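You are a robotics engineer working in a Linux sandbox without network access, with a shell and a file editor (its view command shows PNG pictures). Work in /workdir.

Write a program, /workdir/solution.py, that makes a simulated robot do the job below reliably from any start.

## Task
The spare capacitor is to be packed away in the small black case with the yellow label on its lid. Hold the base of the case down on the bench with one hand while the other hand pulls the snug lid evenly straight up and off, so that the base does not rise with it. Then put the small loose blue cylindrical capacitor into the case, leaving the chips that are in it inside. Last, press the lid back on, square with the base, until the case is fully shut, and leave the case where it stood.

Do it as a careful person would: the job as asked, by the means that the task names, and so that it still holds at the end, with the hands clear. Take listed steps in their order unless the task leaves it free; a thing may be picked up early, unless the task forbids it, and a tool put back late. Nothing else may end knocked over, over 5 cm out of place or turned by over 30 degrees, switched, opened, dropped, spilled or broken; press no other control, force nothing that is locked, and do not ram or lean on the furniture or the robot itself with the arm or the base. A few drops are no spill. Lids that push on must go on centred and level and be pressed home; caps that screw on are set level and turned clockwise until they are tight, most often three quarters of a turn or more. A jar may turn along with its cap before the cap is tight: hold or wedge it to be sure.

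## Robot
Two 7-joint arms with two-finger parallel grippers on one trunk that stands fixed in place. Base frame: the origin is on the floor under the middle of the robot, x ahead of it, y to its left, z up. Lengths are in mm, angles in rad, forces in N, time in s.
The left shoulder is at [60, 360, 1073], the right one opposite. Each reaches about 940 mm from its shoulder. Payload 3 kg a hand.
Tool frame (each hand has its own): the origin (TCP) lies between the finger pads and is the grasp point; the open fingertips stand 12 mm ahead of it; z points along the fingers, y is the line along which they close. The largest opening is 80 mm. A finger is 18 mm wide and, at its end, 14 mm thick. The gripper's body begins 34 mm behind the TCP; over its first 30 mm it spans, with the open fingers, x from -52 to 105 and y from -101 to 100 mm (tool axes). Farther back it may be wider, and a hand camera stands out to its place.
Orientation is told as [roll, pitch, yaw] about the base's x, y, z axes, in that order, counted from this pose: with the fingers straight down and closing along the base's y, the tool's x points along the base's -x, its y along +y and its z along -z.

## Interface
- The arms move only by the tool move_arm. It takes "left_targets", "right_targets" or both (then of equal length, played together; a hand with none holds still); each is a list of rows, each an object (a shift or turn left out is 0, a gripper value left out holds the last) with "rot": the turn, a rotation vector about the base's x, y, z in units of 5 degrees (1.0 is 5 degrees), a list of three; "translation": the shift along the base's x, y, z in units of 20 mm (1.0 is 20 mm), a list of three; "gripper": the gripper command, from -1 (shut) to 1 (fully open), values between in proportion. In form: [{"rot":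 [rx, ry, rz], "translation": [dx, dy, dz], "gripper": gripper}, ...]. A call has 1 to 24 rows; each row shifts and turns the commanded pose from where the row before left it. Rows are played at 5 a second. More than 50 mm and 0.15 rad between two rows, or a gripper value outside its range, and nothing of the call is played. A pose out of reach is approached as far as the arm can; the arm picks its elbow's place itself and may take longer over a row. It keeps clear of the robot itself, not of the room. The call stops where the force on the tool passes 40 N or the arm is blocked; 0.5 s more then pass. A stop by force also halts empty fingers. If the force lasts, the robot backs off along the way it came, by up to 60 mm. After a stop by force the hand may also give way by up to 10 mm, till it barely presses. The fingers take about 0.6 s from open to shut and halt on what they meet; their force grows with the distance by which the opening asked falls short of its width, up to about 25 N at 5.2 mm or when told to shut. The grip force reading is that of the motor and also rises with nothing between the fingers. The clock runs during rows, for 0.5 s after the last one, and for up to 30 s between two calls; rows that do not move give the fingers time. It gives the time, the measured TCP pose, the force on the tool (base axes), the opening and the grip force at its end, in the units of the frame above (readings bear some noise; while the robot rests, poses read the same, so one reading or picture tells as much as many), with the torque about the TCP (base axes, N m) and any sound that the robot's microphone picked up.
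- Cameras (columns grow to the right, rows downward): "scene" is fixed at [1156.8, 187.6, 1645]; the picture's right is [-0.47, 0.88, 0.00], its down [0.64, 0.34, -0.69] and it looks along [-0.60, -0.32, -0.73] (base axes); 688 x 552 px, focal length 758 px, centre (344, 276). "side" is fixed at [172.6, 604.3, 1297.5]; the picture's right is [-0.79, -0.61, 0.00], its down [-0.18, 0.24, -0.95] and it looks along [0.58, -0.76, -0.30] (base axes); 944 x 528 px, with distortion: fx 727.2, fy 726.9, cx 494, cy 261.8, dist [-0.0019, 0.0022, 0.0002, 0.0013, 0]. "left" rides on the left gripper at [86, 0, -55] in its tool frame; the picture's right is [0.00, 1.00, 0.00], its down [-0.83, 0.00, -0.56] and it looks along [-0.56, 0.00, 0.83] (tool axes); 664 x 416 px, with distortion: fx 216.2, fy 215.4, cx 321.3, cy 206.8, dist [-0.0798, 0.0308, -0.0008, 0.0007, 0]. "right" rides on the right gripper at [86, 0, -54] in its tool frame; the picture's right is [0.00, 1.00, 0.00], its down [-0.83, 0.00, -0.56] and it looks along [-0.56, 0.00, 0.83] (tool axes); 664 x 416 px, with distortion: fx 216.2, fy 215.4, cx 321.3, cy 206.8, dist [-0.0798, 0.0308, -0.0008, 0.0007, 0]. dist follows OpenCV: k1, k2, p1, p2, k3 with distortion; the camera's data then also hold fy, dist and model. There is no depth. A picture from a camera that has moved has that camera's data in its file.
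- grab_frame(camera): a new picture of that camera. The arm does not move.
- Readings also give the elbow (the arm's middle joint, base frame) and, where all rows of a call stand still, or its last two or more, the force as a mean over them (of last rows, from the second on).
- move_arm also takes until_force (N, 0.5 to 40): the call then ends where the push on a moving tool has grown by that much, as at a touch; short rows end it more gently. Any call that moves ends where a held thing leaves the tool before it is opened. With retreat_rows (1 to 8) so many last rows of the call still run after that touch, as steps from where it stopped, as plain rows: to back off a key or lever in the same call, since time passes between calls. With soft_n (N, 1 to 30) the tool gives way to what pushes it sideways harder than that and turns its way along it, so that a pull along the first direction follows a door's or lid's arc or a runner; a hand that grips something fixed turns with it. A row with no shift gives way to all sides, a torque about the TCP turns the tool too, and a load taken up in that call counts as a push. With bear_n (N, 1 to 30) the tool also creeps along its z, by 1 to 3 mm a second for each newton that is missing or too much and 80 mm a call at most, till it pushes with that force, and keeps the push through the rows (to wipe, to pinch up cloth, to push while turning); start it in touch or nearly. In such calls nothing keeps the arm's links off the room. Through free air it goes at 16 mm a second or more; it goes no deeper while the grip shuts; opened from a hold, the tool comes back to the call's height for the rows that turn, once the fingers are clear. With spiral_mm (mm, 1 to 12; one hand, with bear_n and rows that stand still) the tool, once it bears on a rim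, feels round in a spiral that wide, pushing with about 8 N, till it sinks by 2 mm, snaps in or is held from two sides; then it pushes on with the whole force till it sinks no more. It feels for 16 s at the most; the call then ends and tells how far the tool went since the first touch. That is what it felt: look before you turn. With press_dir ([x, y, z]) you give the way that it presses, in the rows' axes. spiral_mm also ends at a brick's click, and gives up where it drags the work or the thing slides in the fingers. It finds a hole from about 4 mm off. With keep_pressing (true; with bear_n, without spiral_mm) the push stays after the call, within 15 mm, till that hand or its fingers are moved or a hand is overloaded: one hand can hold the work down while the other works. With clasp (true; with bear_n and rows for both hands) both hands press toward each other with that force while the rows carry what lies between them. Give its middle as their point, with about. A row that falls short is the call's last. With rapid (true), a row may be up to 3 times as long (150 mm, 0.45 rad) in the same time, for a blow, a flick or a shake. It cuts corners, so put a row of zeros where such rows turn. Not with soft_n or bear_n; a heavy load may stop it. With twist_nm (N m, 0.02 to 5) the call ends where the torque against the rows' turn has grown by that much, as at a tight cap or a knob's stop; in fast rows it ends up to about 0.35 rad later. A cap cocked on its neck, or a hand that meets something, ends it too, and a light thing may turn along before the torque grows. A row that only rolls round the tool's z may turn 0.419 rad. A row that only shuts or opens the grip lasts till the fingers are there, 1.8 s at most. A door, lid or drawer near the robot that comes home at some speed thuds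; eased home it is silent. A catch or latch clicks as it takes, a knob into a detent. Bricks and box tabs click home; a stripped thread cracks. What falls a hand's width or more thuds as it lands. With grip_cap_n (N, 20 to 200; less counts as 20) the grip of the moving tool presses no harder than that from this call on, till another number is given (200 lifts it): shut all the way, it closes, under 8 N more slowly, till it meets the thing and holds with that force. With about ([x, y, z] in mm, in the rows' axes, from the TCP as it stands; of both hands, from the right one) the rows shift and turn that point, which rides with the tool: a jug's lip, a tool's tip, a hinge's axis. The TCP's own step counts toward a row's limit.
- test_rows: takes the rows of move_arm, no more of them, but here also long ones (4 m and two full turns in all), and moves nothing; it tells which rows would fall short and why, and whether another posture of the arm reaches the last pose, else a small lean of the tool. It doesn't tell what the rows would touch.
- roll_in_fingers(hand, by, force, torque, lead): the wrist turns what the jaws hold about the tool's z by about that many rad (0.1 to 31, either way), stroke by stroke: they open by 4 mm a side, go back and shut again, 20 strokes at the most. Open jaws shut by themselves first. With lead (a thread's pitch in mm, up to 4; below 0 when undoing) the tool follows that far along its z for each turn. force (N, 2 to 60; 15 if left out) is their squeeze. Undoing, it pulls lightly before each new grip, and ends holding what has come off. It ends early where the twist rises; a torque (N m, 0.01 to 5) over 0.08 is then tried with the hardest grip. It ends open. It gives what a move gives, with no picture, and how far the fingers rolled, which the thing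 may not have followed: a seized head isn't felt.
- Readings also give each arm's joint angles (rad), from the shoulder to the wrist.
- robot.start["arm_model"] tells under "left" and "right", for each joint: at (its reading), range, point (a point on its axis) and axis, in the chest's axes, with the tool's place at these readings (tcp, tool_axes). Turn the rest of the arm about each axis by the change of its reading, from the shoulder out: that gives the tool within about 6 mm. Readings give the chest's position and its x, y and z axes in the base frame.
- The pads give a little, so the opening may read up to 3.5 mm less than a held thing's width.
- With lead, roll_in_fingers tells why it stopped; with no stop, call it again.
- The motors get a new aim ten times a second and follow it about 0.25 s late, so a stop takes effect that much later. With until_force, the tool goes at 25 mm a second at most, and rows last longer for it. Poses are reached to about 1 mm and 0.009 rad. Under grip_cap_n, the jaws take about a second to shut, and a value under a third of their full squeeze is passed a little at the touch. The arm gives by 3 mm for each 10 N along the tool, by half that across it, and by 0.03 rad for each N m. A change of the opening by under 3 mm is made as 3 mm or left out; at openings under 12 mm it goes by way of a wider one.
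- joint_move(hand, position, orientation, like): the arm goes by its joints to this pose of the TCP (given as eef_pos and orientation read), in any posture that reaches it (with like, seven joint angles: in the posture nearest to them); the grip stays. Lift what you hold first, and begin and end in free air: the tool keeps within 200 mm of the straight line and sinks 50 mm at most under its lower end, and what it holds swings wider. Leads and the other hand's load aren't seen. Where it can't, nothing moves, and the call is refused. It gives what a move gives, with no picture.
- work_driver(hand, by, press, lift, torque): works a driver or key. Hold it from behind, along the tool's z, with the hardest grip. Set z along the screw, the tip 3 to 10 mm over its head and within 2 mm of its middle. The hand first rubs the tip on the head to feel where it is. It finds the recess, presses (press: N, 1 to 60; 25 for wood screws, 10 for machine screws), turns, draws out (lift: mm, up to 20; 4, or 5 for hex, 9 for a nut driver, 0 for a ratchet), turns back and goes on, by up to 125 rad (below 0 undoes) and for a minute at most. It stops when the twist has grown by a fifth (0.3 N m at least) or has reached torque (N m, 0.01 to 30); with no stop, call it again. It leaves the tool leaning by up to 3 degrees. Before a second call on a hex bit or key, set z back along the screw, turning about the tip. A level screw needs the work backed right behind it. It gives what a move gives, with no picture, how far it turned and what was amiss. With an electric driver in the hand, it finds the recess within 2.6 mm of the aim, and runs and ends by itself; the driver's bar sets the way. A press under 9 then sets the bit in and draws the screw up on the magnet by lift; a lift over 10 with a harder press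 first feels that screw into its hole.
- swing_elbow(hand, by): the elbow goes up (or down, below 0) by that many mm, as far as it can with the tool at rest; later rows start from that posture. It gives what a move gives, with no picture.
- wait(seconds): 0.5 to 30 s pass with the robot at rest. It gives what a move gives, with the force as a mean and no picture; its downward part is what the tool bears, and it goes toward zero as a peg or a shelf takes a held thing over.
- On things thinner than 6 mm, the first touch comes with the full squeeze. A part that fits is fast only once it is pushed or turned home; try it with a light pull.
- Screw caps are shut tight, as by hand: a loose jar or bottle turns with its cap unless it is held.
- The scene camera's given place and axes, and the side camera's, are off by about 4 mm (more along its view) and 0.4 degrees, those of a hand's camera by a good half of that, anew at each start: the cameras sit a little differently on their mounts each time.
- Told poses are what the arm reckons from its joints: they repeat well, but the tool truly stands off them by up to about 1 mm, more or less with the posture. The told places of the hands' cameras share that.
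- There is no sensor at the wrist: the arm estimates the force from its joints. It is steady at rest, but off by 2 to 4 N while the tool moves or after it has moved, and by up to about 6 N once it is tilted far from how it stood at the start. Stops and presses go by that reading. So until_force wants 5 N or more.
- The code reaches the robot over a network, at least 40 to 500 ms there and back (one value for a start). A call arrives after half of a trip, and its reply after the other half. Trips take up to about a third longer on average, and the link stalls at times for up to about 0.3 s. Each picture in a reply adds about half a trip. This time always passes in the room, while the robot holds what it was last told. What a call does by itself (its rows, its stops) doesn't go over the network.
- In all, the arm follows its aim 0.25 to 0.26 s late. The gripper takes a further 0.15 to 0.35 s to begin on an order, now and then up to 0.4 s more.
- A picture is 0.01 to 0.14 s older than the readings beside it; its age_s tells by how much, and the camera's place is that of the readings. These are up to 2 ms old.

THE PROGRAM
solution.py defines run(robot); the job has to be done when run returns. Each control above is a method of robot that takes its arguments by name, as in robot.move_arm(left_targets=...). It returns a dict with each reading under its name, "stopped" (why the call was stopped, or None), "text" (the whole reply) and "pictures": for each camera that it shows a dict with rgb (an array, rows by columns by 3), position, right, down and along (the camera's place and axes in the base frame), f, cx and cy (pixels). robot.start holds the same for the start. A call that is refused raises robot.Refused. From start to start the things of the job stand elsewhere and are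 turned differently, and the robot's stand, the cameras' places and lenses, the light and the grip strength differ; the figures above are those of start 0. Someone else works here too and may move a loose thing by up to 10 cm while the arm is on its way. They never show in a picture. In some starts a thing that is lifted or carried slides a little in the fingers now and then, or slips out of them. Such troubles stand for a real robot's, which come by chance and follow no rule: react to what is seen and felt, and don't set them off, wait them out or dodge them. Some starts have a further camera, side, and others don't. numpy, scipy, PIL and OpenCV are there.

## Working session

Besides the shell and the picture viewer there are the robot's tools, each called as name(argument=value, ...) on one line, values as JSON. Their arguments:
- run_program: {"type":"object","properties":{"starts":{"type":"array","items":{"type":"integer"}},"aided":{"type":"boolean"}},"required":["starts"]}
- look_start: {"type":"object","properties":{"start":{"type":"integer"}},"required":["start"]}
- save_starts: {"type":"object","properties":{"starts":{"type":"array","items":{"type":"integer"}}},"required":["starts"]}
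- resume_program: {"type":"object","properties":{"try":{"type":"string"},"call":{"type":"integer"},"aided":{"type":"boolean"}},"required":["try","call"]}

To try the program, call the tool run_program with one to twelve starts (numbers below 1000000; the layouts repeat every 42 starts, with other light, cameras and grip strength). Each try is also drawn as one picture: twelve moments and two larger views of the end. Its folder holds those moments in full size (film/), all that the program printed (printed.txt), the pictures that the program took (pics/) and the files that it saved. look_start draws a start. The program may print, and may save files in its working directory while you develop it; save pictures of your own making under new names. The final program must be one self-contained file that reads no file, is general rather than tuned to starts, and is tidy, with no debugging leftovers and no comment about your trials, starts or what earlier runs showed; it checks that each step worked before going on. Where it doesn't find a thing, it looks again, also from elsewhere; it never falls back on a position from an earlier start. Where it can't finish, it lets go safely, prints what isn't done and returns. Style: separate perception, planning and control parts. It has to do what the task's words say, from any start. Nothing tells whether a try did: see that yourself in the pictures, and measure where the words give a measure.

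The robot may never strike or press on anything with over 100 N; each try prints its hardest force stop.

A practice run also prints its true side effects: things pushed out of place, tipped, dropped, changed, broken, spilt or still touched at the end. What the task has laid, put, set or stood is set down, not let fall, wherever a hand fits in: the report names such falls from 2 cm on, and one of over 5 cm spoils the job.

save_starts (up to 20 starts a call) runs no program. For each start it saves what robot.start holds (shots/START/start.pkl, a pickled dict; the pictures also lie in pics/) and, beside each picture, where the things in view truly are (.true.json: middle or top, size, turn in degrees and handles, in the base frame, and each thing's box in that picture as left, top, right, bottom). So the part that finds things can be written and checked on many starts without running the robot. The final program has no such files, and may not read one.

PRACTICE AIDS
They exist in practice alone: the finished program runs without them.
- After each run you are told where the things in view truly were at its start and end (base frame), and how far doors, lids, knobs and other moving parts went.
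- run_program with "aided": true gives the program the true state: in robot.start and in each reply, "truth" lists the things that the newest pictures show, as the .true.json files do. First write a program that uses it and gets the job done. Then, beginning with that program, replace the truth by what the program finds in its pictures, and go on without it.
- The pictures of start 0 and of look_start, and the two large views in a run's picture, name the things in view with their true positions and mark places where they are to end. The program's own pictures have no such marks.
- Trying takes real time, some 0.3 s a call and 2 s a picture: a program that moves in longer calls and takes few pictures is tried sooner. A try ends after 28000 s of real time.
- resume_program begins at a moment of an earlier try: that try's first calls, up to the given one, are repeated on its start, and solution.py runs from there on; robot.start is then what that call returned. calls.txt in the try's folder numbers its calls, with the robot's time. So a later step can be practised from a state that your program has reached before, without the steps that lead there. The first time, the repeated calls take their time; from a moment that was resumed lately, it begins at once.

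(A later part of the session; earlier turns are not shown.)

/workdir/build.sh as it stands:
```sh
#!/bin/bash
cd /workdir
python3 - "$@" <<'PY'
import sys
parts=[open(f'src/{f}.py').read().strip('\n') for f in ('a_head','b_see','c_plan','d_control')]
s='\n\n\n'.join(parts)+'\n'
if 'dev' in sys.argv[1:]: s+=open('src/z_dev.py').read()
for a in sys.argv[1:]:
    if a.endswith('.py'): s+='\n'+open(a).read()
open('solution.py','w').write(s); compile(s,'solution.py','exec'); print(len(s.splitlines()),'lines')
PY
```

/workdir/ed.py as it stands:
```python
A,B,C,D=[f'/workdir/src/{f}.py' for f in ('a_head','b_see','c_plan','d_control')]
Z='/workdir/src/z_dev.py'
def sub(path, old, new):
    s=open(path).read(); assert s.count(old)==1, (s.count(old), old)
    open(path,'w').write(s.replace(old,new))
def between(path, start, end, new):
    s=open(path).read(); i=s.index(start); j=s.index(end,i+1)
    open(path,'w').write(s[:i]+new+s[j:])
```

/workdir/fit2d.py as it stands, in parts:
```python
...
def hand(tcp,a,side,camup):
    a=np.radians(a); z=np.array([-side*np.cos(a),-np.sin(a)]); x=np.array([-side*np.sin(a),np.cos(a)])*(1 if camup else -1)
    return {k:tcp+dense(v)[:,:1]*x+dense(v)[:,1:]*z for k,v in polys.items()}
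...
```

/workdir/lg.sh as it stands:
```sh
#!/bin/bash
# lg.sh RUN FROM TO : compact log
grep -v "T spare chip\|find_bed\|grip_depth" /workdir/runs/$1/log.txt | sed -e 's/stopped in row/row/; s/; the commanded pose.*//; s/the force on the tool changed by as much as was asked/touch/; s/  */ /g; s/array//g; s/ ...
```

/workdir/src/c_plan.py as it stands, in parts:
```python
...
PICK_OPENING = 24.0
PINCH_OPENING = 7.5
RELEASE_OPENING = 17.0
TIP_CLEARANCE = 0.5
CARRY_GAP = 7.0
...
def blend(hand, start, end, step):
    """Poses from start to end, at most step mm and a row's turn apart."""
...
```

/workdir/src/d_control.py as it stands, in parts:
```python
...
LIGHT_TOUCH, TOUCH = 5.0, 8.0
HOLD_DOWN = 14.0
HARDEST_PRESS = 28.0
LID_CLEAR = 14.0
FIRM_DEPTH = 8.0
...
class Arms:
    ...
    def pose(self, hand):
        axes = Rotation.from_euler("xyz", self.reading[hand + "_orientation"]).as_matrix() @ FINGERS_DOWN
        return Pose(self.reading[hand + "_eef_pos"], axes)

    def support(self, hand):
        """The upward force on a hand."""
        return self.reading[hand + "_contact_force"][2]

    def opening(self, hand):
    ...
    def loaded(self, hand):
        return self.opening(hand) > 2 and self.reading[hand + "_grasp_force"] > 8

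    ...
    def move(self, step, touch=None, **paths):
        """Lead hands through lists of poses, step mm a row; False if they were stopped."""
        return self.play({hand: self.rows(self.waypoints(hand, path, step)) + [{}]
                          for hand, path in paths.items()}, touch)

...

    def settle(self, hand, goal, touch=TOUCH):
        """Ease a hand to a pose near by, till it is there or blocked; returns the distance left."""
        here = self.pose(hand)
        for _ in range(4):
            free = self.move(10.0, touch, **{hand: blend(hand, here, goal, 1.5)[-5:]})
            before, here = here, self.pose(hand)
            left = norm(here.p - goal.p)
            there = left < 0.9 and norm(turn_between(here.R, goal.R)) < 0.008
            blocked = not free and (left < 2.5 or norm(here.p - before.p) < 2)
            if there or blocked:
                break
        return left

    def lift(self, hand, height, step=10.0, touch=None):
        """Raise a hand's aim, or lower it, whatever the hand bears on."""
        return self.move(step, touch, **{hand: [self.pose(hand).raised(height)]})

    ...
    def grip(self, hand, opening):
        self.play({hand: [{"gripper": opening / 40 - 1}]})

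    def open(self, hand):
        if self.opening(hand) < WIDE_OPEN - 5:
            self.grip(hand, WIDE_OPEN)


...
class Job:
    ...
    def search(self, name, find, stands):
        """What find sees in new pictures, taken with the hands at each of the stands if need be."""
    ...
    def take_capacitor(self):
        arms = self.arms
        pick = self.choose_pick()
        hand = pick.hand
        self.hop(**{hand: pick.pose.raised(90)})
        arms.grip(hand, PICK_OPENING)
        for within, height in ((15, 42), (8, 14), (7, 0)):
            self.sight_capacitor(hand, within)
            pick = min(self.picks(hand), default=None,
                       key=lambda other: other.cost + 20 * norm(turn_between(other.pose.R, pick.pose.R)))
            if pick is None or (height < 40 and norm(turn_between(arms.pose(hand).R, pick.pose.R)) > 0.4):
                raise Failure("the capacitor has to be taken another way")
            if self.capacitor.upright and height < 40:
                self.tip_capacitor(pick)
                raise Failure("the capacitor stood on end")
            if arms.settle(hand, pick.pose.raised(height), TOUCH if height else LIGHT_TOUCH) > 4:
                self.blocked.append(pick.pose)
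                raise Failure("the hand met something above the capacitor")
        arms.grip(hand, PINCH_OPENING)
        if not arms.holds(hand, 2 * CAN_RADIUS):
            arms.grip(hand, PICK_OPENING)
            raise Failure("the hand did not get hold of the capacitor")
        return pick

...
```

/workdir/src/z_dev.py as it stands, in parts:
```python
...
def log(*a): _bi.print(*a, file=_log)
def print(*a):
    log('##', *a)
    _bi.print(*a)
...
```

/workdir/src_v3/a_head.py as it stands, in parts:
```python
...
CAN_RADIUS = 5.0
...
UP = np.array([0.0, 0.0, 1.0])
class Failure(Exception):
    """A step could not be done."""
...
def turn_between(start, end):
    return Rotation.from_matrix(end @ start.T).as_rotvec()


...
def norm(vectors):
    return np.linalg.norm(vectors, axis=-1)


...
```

run_program(starts=[44,53,54,56,61], aided=true)

```text
start 44: the program ran to its end; ended at 200 s after 157 calls; force stops 0; side effects: none; picture: runs/022_start44/film.png
truly, at the start (base frame, mm): black chip case middle [729.0, 99.0, 870.0], turned 0.0 degrees; spare capacitor middle [717.0, -4.0, 855.0], turned -170.0 degrees; chip case lid middle [729.0, 99.0, 896.0], turned 0.0 degrees
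truly, at the end (base frame, mm): black chip case middle [728.0, 99.0, 870.0], turned 0.0 degrees; chip case lid middle [728.0, 99.0, 896.0], turned 0.0 degrees; new relay middle [936.0, -153.0, 863.0], turned -96.0 degrees; new relay middle [956.0, -155.0, 863.0], turned -96.0 degrees; iron cord middle [976.0, 146.0, 856.0]; control board middle [965.0, -131.0, 869.0], turned -96.0 degrees; pliers middle [913.0, 341.0, 858.0], turned -70.0 degrees; lacquer brush middle [998.0, 28.0, 854.0], turned 2.0 degrees; flux brush middle [998.0, 48.0, 854.0], turned 2.0 degrees; cover flap middle [1022.0, -142.0, 880.0], turned to -0.0 degrees (shut 0.0, open 110.0); small solder reel middle [1045.0, -15.0, 866.0], turned -90.0 degrees; silicone work mat middle [1018.0, -212.0, 857.0], turned -90.0 degrees; preheater power key middle [921.0, 450.0, 876.0], slid to -0.0 (shut 0.0, open 2.0); tip tinner tin middle [1080.0, -82.0, 871.0], turned -70.0 degrees; soldering iron middle [1101.0, 235.0, 891.0], turned -90.0 degrees; module cover middle [1067.0, -148.0, 880.0], turned -97.0 degrees
truly, parts that move: cover flap turns from 0 (shut) to 110 (open) degrees: -0 at the start, -0 to -0 on the way, -0 at the end; preheater dial turns from 0 (shut) to 240 (open) degrees: 0 at the start, 0 to 0 on the way, 0 at the end; preheater power key slides from 0 (shut) to 2 (open) mm: -0 at the start, -0 to -0 on the way, -0 at the end
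Trying again: the capacitor is no longer where it was.
Trying again: a move was cut short: stopped in row 19 (right hand): the held thing left the tool; the commanded pose is now the measured one.
Trying again: a move was cut short: stopped in row 7 (right hand): the held thing left the tool; the commanded pose is now the measured one.
The capacitor is in the case, and the case is shut where it stood.

start 53: the program ran to its end; ended at 309 s after 194 calls; force stops 1, the hardest at 40 N; side effects: none; picture: runs/022_start53/film.png
truly, at the start (base frame, mm): black chip case middle [728.0, 149.0, 870.0], turned 0.0 degrees; spare capacitor middle [681.0, -23.0, 855.0], turned 150.0 degrees; chip case lid middle [729.0, 149.0, 896.0], turned 0.0 degrees; pliers middle [913.0, 392.0, 858.0], turned -70.0 degrees; new relay middle [936.0, -103.0, 863.0], turned -96.0 degrees; preheater dial middle [911.0, 544.0, 874.0], turned to 0.0 degrees (shut 0.0, open 240.0)
truly, at the end (base frame, mm): black chip case middle [727.0, 149.0, 870.0], turned 0.0 degrees; spare capacitor middle [689.0, -18.0, 855.0], turned 153.0 degrees; chip case lid middle [726.0, 324.0, 856.0], turned 0.0 degrees; spare chip middle [728.0, 128.0, 880.0], turned 5.0 degrees; spare chip middle [728.0, 170.0, 880.0], turned -4.0 degrees; pliers middle [913.0, 392.0, 858.0], turned -70.0 degrees; new relay middle [936.0, -103.0, 863.0], turned -96.0 degrees; iron cord middle [976.0, 196.0, 856.0]; new relay middle [956.0, -105.0, 863.0], turned -96.0 degrees; control board middle [965.0, -81.0, 869.0], turned -96.0 degrees; lacquer brush middle [998.0, 78.0, 854.0], turned 2.0 degrees; flux brush middle [998.0, 98.0, 854.0], turned 2.0 degrees; cover flap middle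 [1022.0, -91.0, 880.0], turned to -0.0 degrees (shut 0.0, open 110.0); soldering iron middle [1101.0, 285.0, 891.0], turned -90.0 degrees; glass dish middle [1070.0, 395.0, 857.0], turned -90.0 degrees; small solder reel middle [1045.0, 35.0, 866.0], turned -90.0 degrees
truly, parts that move: preheater dial turns from 0 (shut) to 240 (open) degrees: 0 at the start, 0 to 0 on the way, 0 at the end; cover flap turns from 0 (shut) to 110 (open) degrees: -0 at the start, -0 to -0 on the way, -0 at the end; preheater power key slides from 0 (shut) to 2 (open) mm: -0 at the start, -0 to -0 on the way, -0 at the end
Trying again: the hand did not get hold of the capacitor.
Trying again: the hand did not get hold of the capacitor.
Trying again: the hand did not get hold of the capacitor.
Trying again: the hand did not get hold of the capacitor.
Trying again: the hand did not get hold of the capacitor.
Trying again: the hand did not get hold of the capacitor.
Trying again: the hand did not get hold of the capacitor.
Trying again: the hand did not get hold of the capacitor.
Trying again: the hand did not get hold of the capacitor.
Trying again: the hand did not get hold of the capacitor.
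Trying again: the hand did not get hold of the capacitor.
Not done: putting the capacitor into the case; pressing the lid back on; leaving the case where it stood (the hand did not get hold of the capacitor).

start 54: the program ran to its end; ended at 121 s after 102 calls; force stops 0; side effects: none; picture: runs/022_start54/film.png
truly, at the start (base frame, mm): black chip case middle [779.0, 99.0, 870.0], turned 0.0 degrees; spare capacitor middle [759.0, -53.0, 855.0], turned 57.0 degrees; chip case lid middle [779.0, 99.0, 896.0], turned 0.0 degrees; pliers middle [963.0, 341.0, 858.0], turned -70.0 degrees
truly, at the end (base frame, mm): black chip case middle [778.0, 98.0, 870.0], turned 0.0 degrees; chip case lid middle [778.0, 98.0, 896.0], turned 0.0 degrees; new relay middle [986.0, -153.0, 863.0], turned -96.0 degrees; new relay middle [1006.0, -155.0, 863.0], turned -96.0 degrees; iron cord middle [1026.0, 146.0, 856.0]; control board middle [1015.0, -131.0, 869.0], turned -96.0 degrees; pliers middle [963.0, 341.0, 858.0], turned -70.0 degrees; lacquer brush middle [1048.0, 28.0, 854.0], turned 2.0 degrees; flux brush middle [1048.0, 48.0, 854.0], turned 2.0 degrees; cover flap middle [1072.0, -142.0, 880.0], turned to -0.0 degrees (shut 0.0, open 110.0); old relay middle [994.0, -254.0, 861.0], turned 15.0 degrees; small solder reel middle [1095.0, -15.0, 866.0], turned -90.0 degrees; silicone work mat middle [1068.0, -212.0, 857.0], turned -90.0 degrees; preheater power key middle [971.0, 450.0, 876.0], slid to -0.0 (shut 0.0, open 2.0); tip tinner tin middle [1130.0, -82.0, 871.0], turned -70.0 degrees; soldering iron middle [1151.0, 235.0, 891.0], turned -90.0 degrees
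truly, parts that move: cover flap turns from 0 (shut) to 110 (open) degrees: -0 at the start, -0 to -0 on the way, -0 at the end; preheater dial turns from 0 (shut) to 240 (open) degrees: 0 at the start, 0 to 0 on the way, 0 at the end; preheater power key slides from 0 (shut) to 2 (open) mm: -0 at the start, -0 to -0 on the way, -0 at the end
Trying again: the capacitor is no longer where it was.
The capacitor is in the case, and the case is shut where it stood.

start 56: the program ran to its end; ended at 132 s after 102 calls; force stops 0; side effects: none; picture: runs/022_start56/film.png
truly, at the start (base frame, mm): black chip case middle [729.0, 99.0, 870.0], turned 0.0 degrees; spare capacitor middle [788.0, 5.0, 855.0], turned 74.0 degrees; chip case lid middle [729.0, 99.0, 896.0], turned 0.0 degrees
truly, at the end (base frame, mm): black chip case middle [728.0, 97.0, 870.0], turned 0.0 degrees; chip case lid middle [728.0, 97.0, 896.0], turned 0.0 degrees; new relay middle [936.0, -153.0, 863.0], turned -96.0 degrees; new relay middle [956.0, -155.0, 863.0], turned -96.0 degrees; iron cord middle [976.0, 146.0, 856.0]; control board middle [965.0, -131.0, 869.0], turned -96.0 degrees; pliers middle [913.0, 341.0, 858.0], turned -70.0 degrees; lacquer brush middle [998.0, 28.0, 854.0], turned 2.0 degrees; flux brush middle [998.0, 48.0, 854.0], turned 2.0 degrees; cover flap middle [1022.0, -142.0, 880.0], turned to -0.0 degrees (shut 0.0, open 110.0); old relay middle [944.0, -254.0, 861.0], turned 15.0 degrees; small solder reel middle [1045.0, -15.0, 866.0], turned -90.0 degrees; old relay middle [966.0, -252.0, 861.0], turned -135.0 degrees; silicone work mat middle [1018.0, -212.0, 857.0], turned -90.0 degrees; tip tinner tin middle [1080.0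, -82.0, 871.0], turned -70.0 degrees; preheater power key middle [921.0, 450.0, 876.0], slid to -0.0 (shut 0.0, open 2.0)
truly, parts that move: cover flap turns from 0 (shut) to 110 (open) degrees: -0 at the start, -0 to -0 on the way, -0 at the end; preheater power key slides from 0 (shut) to 2 (open) mm: -0 at the start, -0 to -0 on the way, -0 at the end; preheater dial turns from 0 (shut) to 240 (open) degrees: 0 at the start, 0 to 0 on the way, 0 at the end
The capacitor is in the case, and the case is shut where it stood.

start 61: the program ran to its end; ended at 188 s after 129 calls; force stops 1, the hardest at 40 N; side effects: none; picture: runs/022_start61/film.png
truly, at the start (base frame, mm): black chip case middle [729.0, 99.0, 870.0], turned 0.0 degrees; spare capacitor middle [777.0, 2.0, 855.0], turned 0.0 degrees; chip case lid middle [729.0, 99.0, 896.0], turned 0.0 degrees
truly, at the end (base frame, mm): black chip case middle [728.0, 99.0, 870.0], turned 0.0 degrees; chip case lid middle [728.0, 99.0, 896.0], turned 0.0 degrees; new relay middle [936.0, -153.0, 863.0], turned -96.0 degrees; new relay middle [956.0, -155.0, 863.0], turned -96.0 degrees; iron cord middle [976.0, 146.0, 856.0]; control board middle [965.0, -131.0, 869.0], turned -96.0 degrees; pliers middle [913.0, 341.0, 858.0], turned -70.0 degrees; lacquer brush middle [998.0, 28.0, 854.0], turned 2.0 degrees; flux brush middle [998.0, 48.0, 854.0], turned 2.0 degrees; cover flap middle [1022.0, -142.0, 880.0], turned to -0.0 degrees (shut 0.0, open 110.0); small solder reel middle [1045.0, -15.0, 866.0], turned -90.0 degrees; preheater power key middle [921.0, 450.0, 876.0], slid to -0.0 (shut 0.0, open 2.0); silicone work mat middle [1018.0, -212.0, 857.0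], turned -90.0 degrees; tip tinner tin middle [1080.0, -82.0, 871.0], turned -70.0 degrees; soldering iron middle [1101.0, 235.0, 891.0], turned -90.0 degrees; module cover middle [1067.0, -148.0, 880.0], turned -97.0 degrees
truly, parts that move: cover flap turns from 0 (shut) to 110 (open) degrees: -0 at the start, -0 to -0 on the way, -0 at the end; preheater dial turns from 0 (shut) to 240 (open) degrees: 0 at the start, 0 to 0 on the way, 0 at the end; preheater power key slides from 0 (shut) to 2 (open) mm: -0 at the start, -0 to -0 on the way, -0 at the end
Trying again: the capacitor has slipped out of the fingers.
The capacitor is in the case, and the case is shut where it stood.
```

```bash
cd /workdir && ./lg.sh 022_start53 1 400 190 | sed -n '1,2p;38,82p' | grep -v "travel<hop"; ./lg.sh 022_start53 1 400 190 | grep -B3 -A3 "40 N\|passed"
```

```text
## Trying emulation {'at': (0, -42, 14, 0)}
 T black chip case [728. 149. 870. 0. 0.]
 ~ find_base [726.46 149.21 849.91] rot [-0. -0. -0.02] [1. 1. 1. 0.65]
 ~ lies_in_case False
 #43 test every row is in reach
 #45 t52 grip<take_capacitor | R [676.7, -19.0, 954.3] Fz-0.7 o23.8 g0.3
 ~ find_again (([675.48, -20.46]), 151, '', np.float64(0.0), '')
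 #47 t55 settle<take_capacitor | R [677.2, -21.1, 905.8] Fz-0.8 o23.8 g0.1
 ~ find_again (([674.65, -19.73]), -28, '', np.float64(1.0), '')
 #49 t58 settle<take_capacitor | R [677.1, -21.1, 876.8] Fz0.9 o23.8 g0.1
 #50 t59 settle<take_capacitor | R [676.3, -20.5, 878.4] Fz-1.0 o23.8 g0.1
 ~ find_again (([674.69, -19.59]), 330, '', np.float64(2.0), '')
 #52 t62 settle<take_capacitor | R [677.1, -20.3, 864.2] Fz0.7 o23.8 g0.1
 #53 t62 settle<take_capacitor | R [677.2, -20.3, 864.2] Fz2.3 o23.8 g0.0
 #54 t64 grip<take_capacitor | R [677.2, -20.8, 864.2] Fz2.5 o9.6 g4.3
 T spare capacitor [682. -23. 855. 157. 9.]
 #55 t65 grip<take_capacitor | R [676.5, -21.4, 864.4] Fz2.7 o22.9 g0.0
 T spare capacitor [682. -22. 855. 157. 11.]
## Trying again: the hand did not get hold of the capacitor.
 #56 test every row is in reach
 #59 t74 grip<take_capacitor | R [673.6, -18.0, 952.3] Fz0.2 o23.7 g0.0
 ~ find_again (([675.05, -18.69]), -23, '', np.float64(2.0), '')
 #61 t77 settle<take_capacitor | R [673.3, -17.5, 906.2] Fz0.5 o23.7 g0.0
 ~ find_again (([675.14, -18.55]), -24, '', np.float64(3.0), '')
 #63 t80 settle<take_capacitor | R [673.5, -17.6, 877.0] Fz0.5 o23.7 g0.1
 ~ find_again (([675.05, -18.64]), 339, '', np.float64(4.0), '')
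 #65 t83 settle<take_capacitor | R [673.6, -17.2, 864.4] Fz-0.3 o23.7 g0.0
 #66 t88 grip<take_capacitor | R [673.6, -17.2, 864.4] Fz-0.3 o9.6 g4.8
 T spare capacitor [683. -22. 855. 151. 11.]
 #67 t89 grip<take_capacitor | R [673.6, -17.2, 864.4] Fz-0.2 o23.7 g0.0
## Trying again: the hand did not get hold of the capacitor.
 #68 test every row is in reach
 #70 t92 grip<take_capacitor | R [672.5, -18.2, 953.6] Fz-0.4 o23.7 g0.0
 ~ find_again (([676.44, -17.83]), 331, '', np.float64(3.9), '')
 #72 t96 settle<take_capacitor | R [674.3, -16.9, 905.3] Fz0.5 o23.7 g0.1
 ~ find_again (([676.61, -17.85]), 331, '', np.float64(4.9), '')
 #74 t99 settle<take_capacitor | R [674.7, -16.8, 878.1] Fz0.5 o23.7 g0.1
 ~ find_again (([676.53, -18.03]), 332, '', np.float64(5.9), '')
 #76 t102 settle<take_capacitor | R [674.7, -17.1, 864.6] Fz1.3 o23.7 g0.1
 #77 t102 settle<take_capacitor | R [674.7, -16.9, 864.4] Fz3.3 o23.4 g0.0
 #78 t108 grip<take_capacitor | R [674.5, -17.3, 864.4] Fz3.0 o9.5 g4.9
 T spare capacitor [684. -21. 855. 159. 12.]
 #79 t109 grip<take_capacitor | R [674.6, -16.6, 864.4] Fz3.0 o24.1 g0.0
 #188 t294 settle<take_capacitor | R [681.2, -14.4, 864.3] Fz2.1 o24.4 g0.4
 #189 t300 grip<take_capacitor | R [681.1, -14.4, 864.3] Fz2.6 o9.6 g4.8
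 T spare capacitor [689. -18. 855. 153. 9.]
 #190 t301 grip<take_capacitor | R [680.8, -14.0, 864.3] Fz0.0 o23.7 g0.4 STOP: row 1 (right hand): the force on the tool passed its limit at 40 N (the readings are from after the stop)
 T spare capacitor [689. -18. 855. 153. 11.]
 #191 t303 lift<let_go | L [727.9, 326.6, 872.6] Fz3.8 o57.1 g19.1 STOP: row 10 (left hand): touch
 T chip case lid [728. 325. 859. 0. 1.]
```

```bash
cd /workdir && head -1 runs/022_start61/log.txt; n=$(./lg.sh 022_start61 1 400 | grep -n "find_again" | head -1 | cut -d: -f1); ./lg.sh 022_start61 $n $((n+22)) 190
```

```text
## Trying emulation {'at': (18, 0, 14, 0)}
 ~ find_again (([783.47, 2.02]), 180, '', np.float64(0.0), '')
 #47 t72 settle<take_capacitor | R [782.5, 1.6, 903.0] Fz-0.5 o24.2 g0.0
 ~ find_again (([783.08, 2.02]), 179, '', np.float64(1.0), '')
 #49 t75 settle<take_capacitor | R [782.3, 1.6, 875.4] Fz1.4 o24.2 g0.0
 ~ find_again (([782.91, 1.74]), 179, '', np.float64(2.0), '')
 #51 t78 settle<take_capacitor | R [782.6, 1.7, 863.2] Fz3.7 o24.4 g0.6
 #52 t79 settle<take_capacitor | R [782.6, 1.8, 863.2] Fz6.7 o24.4 g0.5
 #53 t81 settle<take_capacitor | R [782.5, 1.8, 863.2] Fz8.6 o24.4 g0.1
 #54 t82 settle<take_capacitor | R [782.5, 1.8, 863.2] Fz11.8 o24.2 g0.1
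 #55 t83 grip<take_capacitor | R [783.0, 1.0, 863.2] Fz1.9 o9.1 g8.6 STOP: row 1 (right hand): the force on the tool passed its limit at 40 N (the readings are from after the stop)
 T spare capacitor [777. 2. 855. -8. 1.]
 #56 t86 travel<lay_capacitor | R [747.7, 99.3, 909.9] Fz1.3 o10.1 g0.0
 T spare capacitor [777. 1. 855. -8. 11.]
 ~ find_base [727.34 99.15 849.82] rot [-0. -0. 0.03] [0.9 0.88 0.8 0.62]
## Trying again: the capacitor has slipped out of the fingers.
 #61 t94 travel<hop | R [736.8, 33.3, 971.9] Fz-0.1 o10.1 g0.1
 #62 t99 travel<hop | R [726.3, -27.7, 977.7] Fz1.7 o10.1 g0.1
 #63 t101 travel<watch_base | R [728.1, 13.6, 895.0] Fz0.3 o10.1 g0.1
 ~ find_base [727.23 99.19 849.8 ] rot [-0. 0. 0.17] [1. 1. 0.8 0.63]
 ~ lies_in_case False
 ~ find_capacitors [(([784.49, -0.86]), 175, 1)]
 #72 test every row is in reach
 #73 t111 travel<hop | R [758.1, 4.9, 965.0] Fz-0.4 o10.1 g0.1
```

```bash
cd /workdir && cat > pinch.py <<'E'
import glob,re,sys
for f in sorted(glob.glob('runs/*/log.txt')):
    if f[5:8]<sys.argv[1]: continue
    L=[l for l in open(f) if l.startswith('  #') and '|' in l]
    full=None; out=[]; 
    for i,l in enumerate(L):
        m=re.search(r'\| ([LR]) \[(.*?)\] F\[(.*?)\] o([\d.]+) g([-\d.]+)',l)
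        o,g=float(m[4]),float(m[5])
        if full is None and m[1]=='R' and 55<o<58: full=g
        if 'grip<take_capacitor' in l and o<13:
            p=re.search(r'\| ([LR]) \[(.*?)\] F\[(.*?)\] o([\d.]+) g([-\d.]+)',L[i-1])
            n=0
            while 'settle' in L[i-1-n] and abs(float(re.search(r'\[.*?, .*?, (.*?)\]',L[i-1-n])[1])-float(m[2].split(',')[2]))<4: n+=1
            out.append(f"z{m[2].split(',')[2].strip()} n{n}{'T' if 'STOP' in L[i-1] else ''} Fz{p[3].split(',')[2].strip()} o{o} g{g}{' STOP' if 'STOP' in l else ''}")
    print(f[5:-8],'full',full,' | '.join(out[:4]))
E
python3 pinch.py 018
```

```text
018_start10 full 30.2 z865.5 n2 Fz3.2 o9.0 g18.5 | z867.0 n1T Fz1.4 o9.0 g20.4
018_start11 full 27.2 z865.0 n1 Fz-1.1 o8.8 g19.0
018_start12 full 25.9 z864.0 n1 Fz1.7 o8.8 g17.9
018_start13 full 36.0 z864.4 n1 Fz-0.8 o8.6 g23.2
018_start14 full 23.6 z865.4 n1 Fz2.2 o8.6 g18.6
018_start15 full 35.2 z865.3 n1 Fz0.4 o8.8 g18.4 | z865.1 n1 Fz-1.6 o8.8 g22.2
018_start16 full 43.5 z864.5 n1 Fz1.5 o8.8 g25.4
018_start17 full 39.5 z864.1 n1 Fz0.0 o9.0 g23.4
018_start8 full 36.1 z865.5 n1 Fz2.8 o9.0 g22.9
018_start9 full 41.1 z863.5 n1 Fz2.7 o8.7 g24.6
019_start18 full 34.9 z863.4 n2 Fz0.0 o8.9 g23.8
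019_start19 full 44.5 z863.7 n2T Fz-0.3 o8.8 g22.6 | z864.9 n1 Fz1.0 o8.8 g27.0
019_start22 full 24.2 z863.7 n1 Fz2.1 o8.9 g18.7
019_start23 full 30.9 z864.6 n1 Fz0.8 o8.9 g19.0
019_start24 full 28.3 z865.1 n3 Fz4.6 o9.0 g19.1
019_start25 full 30.0 z864.1 n3 Fz11.6 o9.0 g19.2
020_start26 full 35.3 z864.9 n1 Fz3.2 o9.0 g22.5
020_start27 full 32.5 z865.0 n1 Fz0.0 o9.0 g19.6
020_start28 full 35.9 z864.9 n1 Fz0.7 o9.0 g23.1
020_start29 full 32.1 z865.7 n1 Fz3.3 o8.9 g18.9
020_start30 full 39.7 z865.0 n1 Fz1.3 o8.6 g24.3
020_start31 full 33.0 z865.2 n2T Fz0.7 o8.8 g20.8 | z865.0 n1 Fz1.8 o8.8 g20.8
020_start32 full 45.2 
020_start33 full 35.2 z865.1 n2T Fz-2.8 o8.8 g20.4 | z863.2 n1 Fz0.3 o8.8 g20.3
021_start34 full 24.5 z864.8 n2 Fz0.6 o9.1 g20.2 | z863.5 n1 Fz0.1 o8.8 g19.3
021_start35 full 43.3 z864.0 n2T Fz1.3 o8.7 g27.3
021_start36 full 29.4 z864.5 n1 Fz2.4 o8.8 g18.0
021_start37 full 24.1 z864.6 n1 Fz1.7 o8.9 g18.7 | z863.5 n1 Fz-0.5 o8.9 g20.5
021_start38 full 37.1 z864.5 n1T Fz1.8 o8.8 g24.7
021_start39 full 39.2 z867.1 n2 Fz1.1 o8.7 g25.9
022_start44 full 43.1 z863.0 n3T Fz2.5 o8.9 g28.5 | z863.1 n1 Fz-0.4 o8.9 g27.9 | z863.6 n1 Fz1.7 o8.9 g27.5
022_start53 full 20.5 z864.2 n2 Fz2.3 o9.6 g4.3 | z864.4 n1 Fz-0.3 o9.6 g4.8 | z864.4 n2 Fz3.3 o9.5 g4.9 | z864.3 n1 Fz1.2 o9.6 g5.7
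022_start54 full 36.6 z864.6 n2T Fz2.0 o8.9 g21.9
022_start56 full 42.0 z864.6 n4 Fz7.1 o9.2 g24.5
022_start61 full 31.2 z863.2 n4 Fz11.8 o9.1 g8.6 STOP | z863.4 n2 Fz1.8 o9.1 g20.0
```

```bash
cd /workdir && for s in 44 54 56 61; do head -1 runs/022_start$s/log.txt; ./lg.sh 022_start$s 1 400 150 | grep "T spare cap\|lies_in\|snap\|<press " | tail -11 | cut -c1-110; done
```

```text
## Trying emulation {'at': (0, -21, 6, 30)}
 T spare capacitor [ 752. -29. 855. -150. 168.]
 ~ lies_in_case False
 T spare capacitor [ 750. -29. 856. -150. 169.]
 T spare capacitor [ 731. 99. 902. -179. 170.]
 T spare capacitor [ 731. 99. 890. -180. 169.]
 T spare capacitor [ 731. 100. 883. -179. 169.]
 ~ lies_in_case True
 #146 t190 lift<press | L [727.9, 100.6, 906.7] Fz-1.5 o57.0 g43.3
 #147 t192 lift<press | L [728.2, 100.6, 906.3] Fz4.8 o57.0 g43.1
 #148 t193 lift<press | L [728.5, 100.3, 906.1] Fz9.9 o57.0 g42.6
 #149 t194 lift<press | L [728.7, 100.4, 905.2] Fz14.9 o57.0 g42.9 TEXT: heard: snap
## Trying emulation {'at': (0, 21, 4, 0)}
 T spare capacitor [806. -82. 855. 52. 169.]
 T spare capacitor [806. -83. 855. 52. 176.]
 T spare capacitor [771. 118. 902. 6. 173.]
 T spare capacitor [772. 118. 892. 6. 173.]
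 T spare capacitor [769. 115. 887. 1. 134.]
 T spare capacitor [769. 114. 887. 1. 124.]
 ~ lies_in_case True
 #91 t110 lift<press | L [778.2, 100.5, 908.1] Fz0.5 o57.1 g37.1
 #92 t111 lift<press | L [778.4, 100.5, 907.7] Fz3.8 o57.1 g37.2
 #93 t112 lift<press | L [778.5, 100.9, 907.4] Fz8.8 o57.1 g36.7
 #94 t114 lift<press | L [778.4, 100.5, 906.6] Fz13.4 o57.1 g37.3 TEXT: heard: snap
## Trying emulation {'at': (-18, 0, 14, 0)}
 ~ lies_in_case False
 T spare capacitor [790. 6. 856. 82. 9.]
 T spare capacitor [703. 96. 899. 0. 12.]
 T spare capacitor [703. 98. 903. 0. 12.]
 T spare capacitor [733. 98. 883. 161. 128.]
 ~ lies_in_case True
 #91 t120 lift<press | L [727.6, 99.2, 906.9] Fz1.2 o57.1 g42.4
 #92 t121 lift<press | L [727.8, 99.3, 906.5] Fz4.7 o57.1 g42.2
 #93 t122 lift<press | L [728.3, 99.0, 906.5] Fz9.8 o57.1 g41.8
 #94 t124 lift<press | L [728.3, 99.4, 905.7] Fz13.4 o57.1 g42.2 TEXT: heard: snap
 T spare capacitor [733. 97. 883. 162. 126.]
## Trying emulation {'at': (18, 0, 14, 0)}
 T spare capacitor [777. 1. 855. -8. 11.]
 ~ lies_in_case False
 T spare capacitor [776. 1. 855. -8. 9.]
 T spare capacitor [722. 100. 901. 0. 10.]
 T spare capacitor [723. 100. 889. 0. 10.]
 T spare capacitor [720. 101. 883. 3. 11.]
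 ~ lies_in_case True
 #118 t175 lift<press | L [727.8, 101.0, 907.1] Fz0.7 o57.2 g32.0
 #119 t177 lift<press | L [728.0, 101.0, 906.9] Fz6.0 o57.2 g31.8
 #120 t178 lift<press | L [728.3, 101.2, 906.7] Fz10.3 o57.2 g31.3
 #121 t179 lift<press | L [727.9, 101.1, 905.7] Fz12.6 o57.2 g32.6 TEXT: heard: snap
```

```bash
cd /workdir && python3 - <<'E'
from ed import *
sub(C,"PINCH_OPENING = 7.5\n","PINCH_OPENINGS = (7.5, 4.0, 0.0)\n")
sub(C,"TIP_CLEARANCE = 0.5","TIP_CLEARANCE = 0.9")
sub(D,"HOLD_DOWN = 14.0\n","HOLD_DOWN = 14.0\nFIRM_GRIP = 14.0\n")
sub(D,'''    def support(self, hand):
        """The upward force on a hand."""
        return self.reading[hand + "_contact_force"][2]
''','''    def force(self, hand):
        return np.array(self.reading[hand + "_contact_force"])

    def support(self, hand):
        return self.force(hand) @ UP

    def squeeze(self, hand):
        return self.reading[hand + "_grasp_force"]
''')
sub(D,'''self.opening(hand) > 2 and self.reading[hand + "_grasp_force"] > 8''','''self.opening(hand) > 2 and self.squeeze(hand) > 8''')
between(D,'    def settle(','    def lift(','''    def settle(self, hand, goal, touch=TOUCH):
        """Ease a hand to a pose near by, till it is there or meets something; returns the distance left."""
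        here, idle = self.pose(hand), self.force(hand)
        for _ in range(4):
            free = self.move(10.0, touch, **{hand: blend(hand, here, goal, 1.5)[-5:]})
            before, here = here, self.pose(hand)
            left = norm(here.p - goal.p)
            there = left < 0.9 and norm(turn_between(here.R, goal.R)) < 0.008
            pushed = not free or norm(self.force(hand) - idle) > touch
            if there or (pushed and (left < 2.5 or norm(here.p - before.p) < 2)):
                break
        return left

''')
sub(D,'''    def open(self, hand):''','''    def pinch(self, hand):
        """Close the fingers on the can, no further than it takes for a firm grip."""
        for opening in PINCH_OPENINGS:
            self.grip(hand, opening)
            if self.squeeze(hand) > FIRM_GRIP or self.opening(hand) < 2 * CAN_RADIUS - 2:
                break

    def open(self, hand):''')
sub(D,'''                raise Failure("the capacitor stood on end")
''','''                raise Failure("the capacitor stood on end")
            idle = arms.support(hand)
''')
sub(D,'''        arms.grip(hand, PINCH_OPENING)
''','''        if arms.reading["stopped"] or arms.support(hand) > idle + 3:
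            arms.lift(hand, 1.0)
        arms.pinch(hand)
''')
E
sed -n '/def take_capacitor/,/def lay_cap/p' src/d_control.py; ./build.sh dev
```

```text
    def take_capacitor(self):
        arms = self.arms
        pick = self.choose_pick()
        hand = pick.hand
        self.hop(**{hand: pick.pose.raised(90)})
        arms.grip(hand, PICK_OPENING)
        for within, height in ((15, 42), (8, 14), (7, 0)):
            self.sight_capacitor(hand, within)
            pick = min(self.picks(hand), default=None,
                       key=lambda other: other.cost + 20 * norm(turn_between(other.pose.R, pick.pose.R)))
            if pick is None or (height < 40 and norm(turn_between(arms.pose(hand).R, pick.pose.R)) > 0.4):
                raise Failure("the capacitor has to be taken another way")
            if self.capacitor.upright and height < 40:
                self.tip_capacitor(pick)
                raise Failure("the capacitor stood on end")
            idle = arms.support(hand)
            if arms.settle(hand, pick.pose.raised(height), TOUCH if height else LIGHT_TOUCH) > 4:
                self.blocked.append(pick.pose)
                raise Failure("the hand met something above the capacitor")
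        if arms.reading["stopped"] or arms.support(hand) > idle + 3:
            arms.lift(hand, 1.0)
        arms.pinch(hand)
        if not arms.holds(hand, 2 * CAN_RADIUS):
            arms.grip(hand, PICK_OPENING)
            raise Failure("the hand did not get hold of the capacitor")
        return pick

    def lay_capacitor(self, pick):
1619 lines
```

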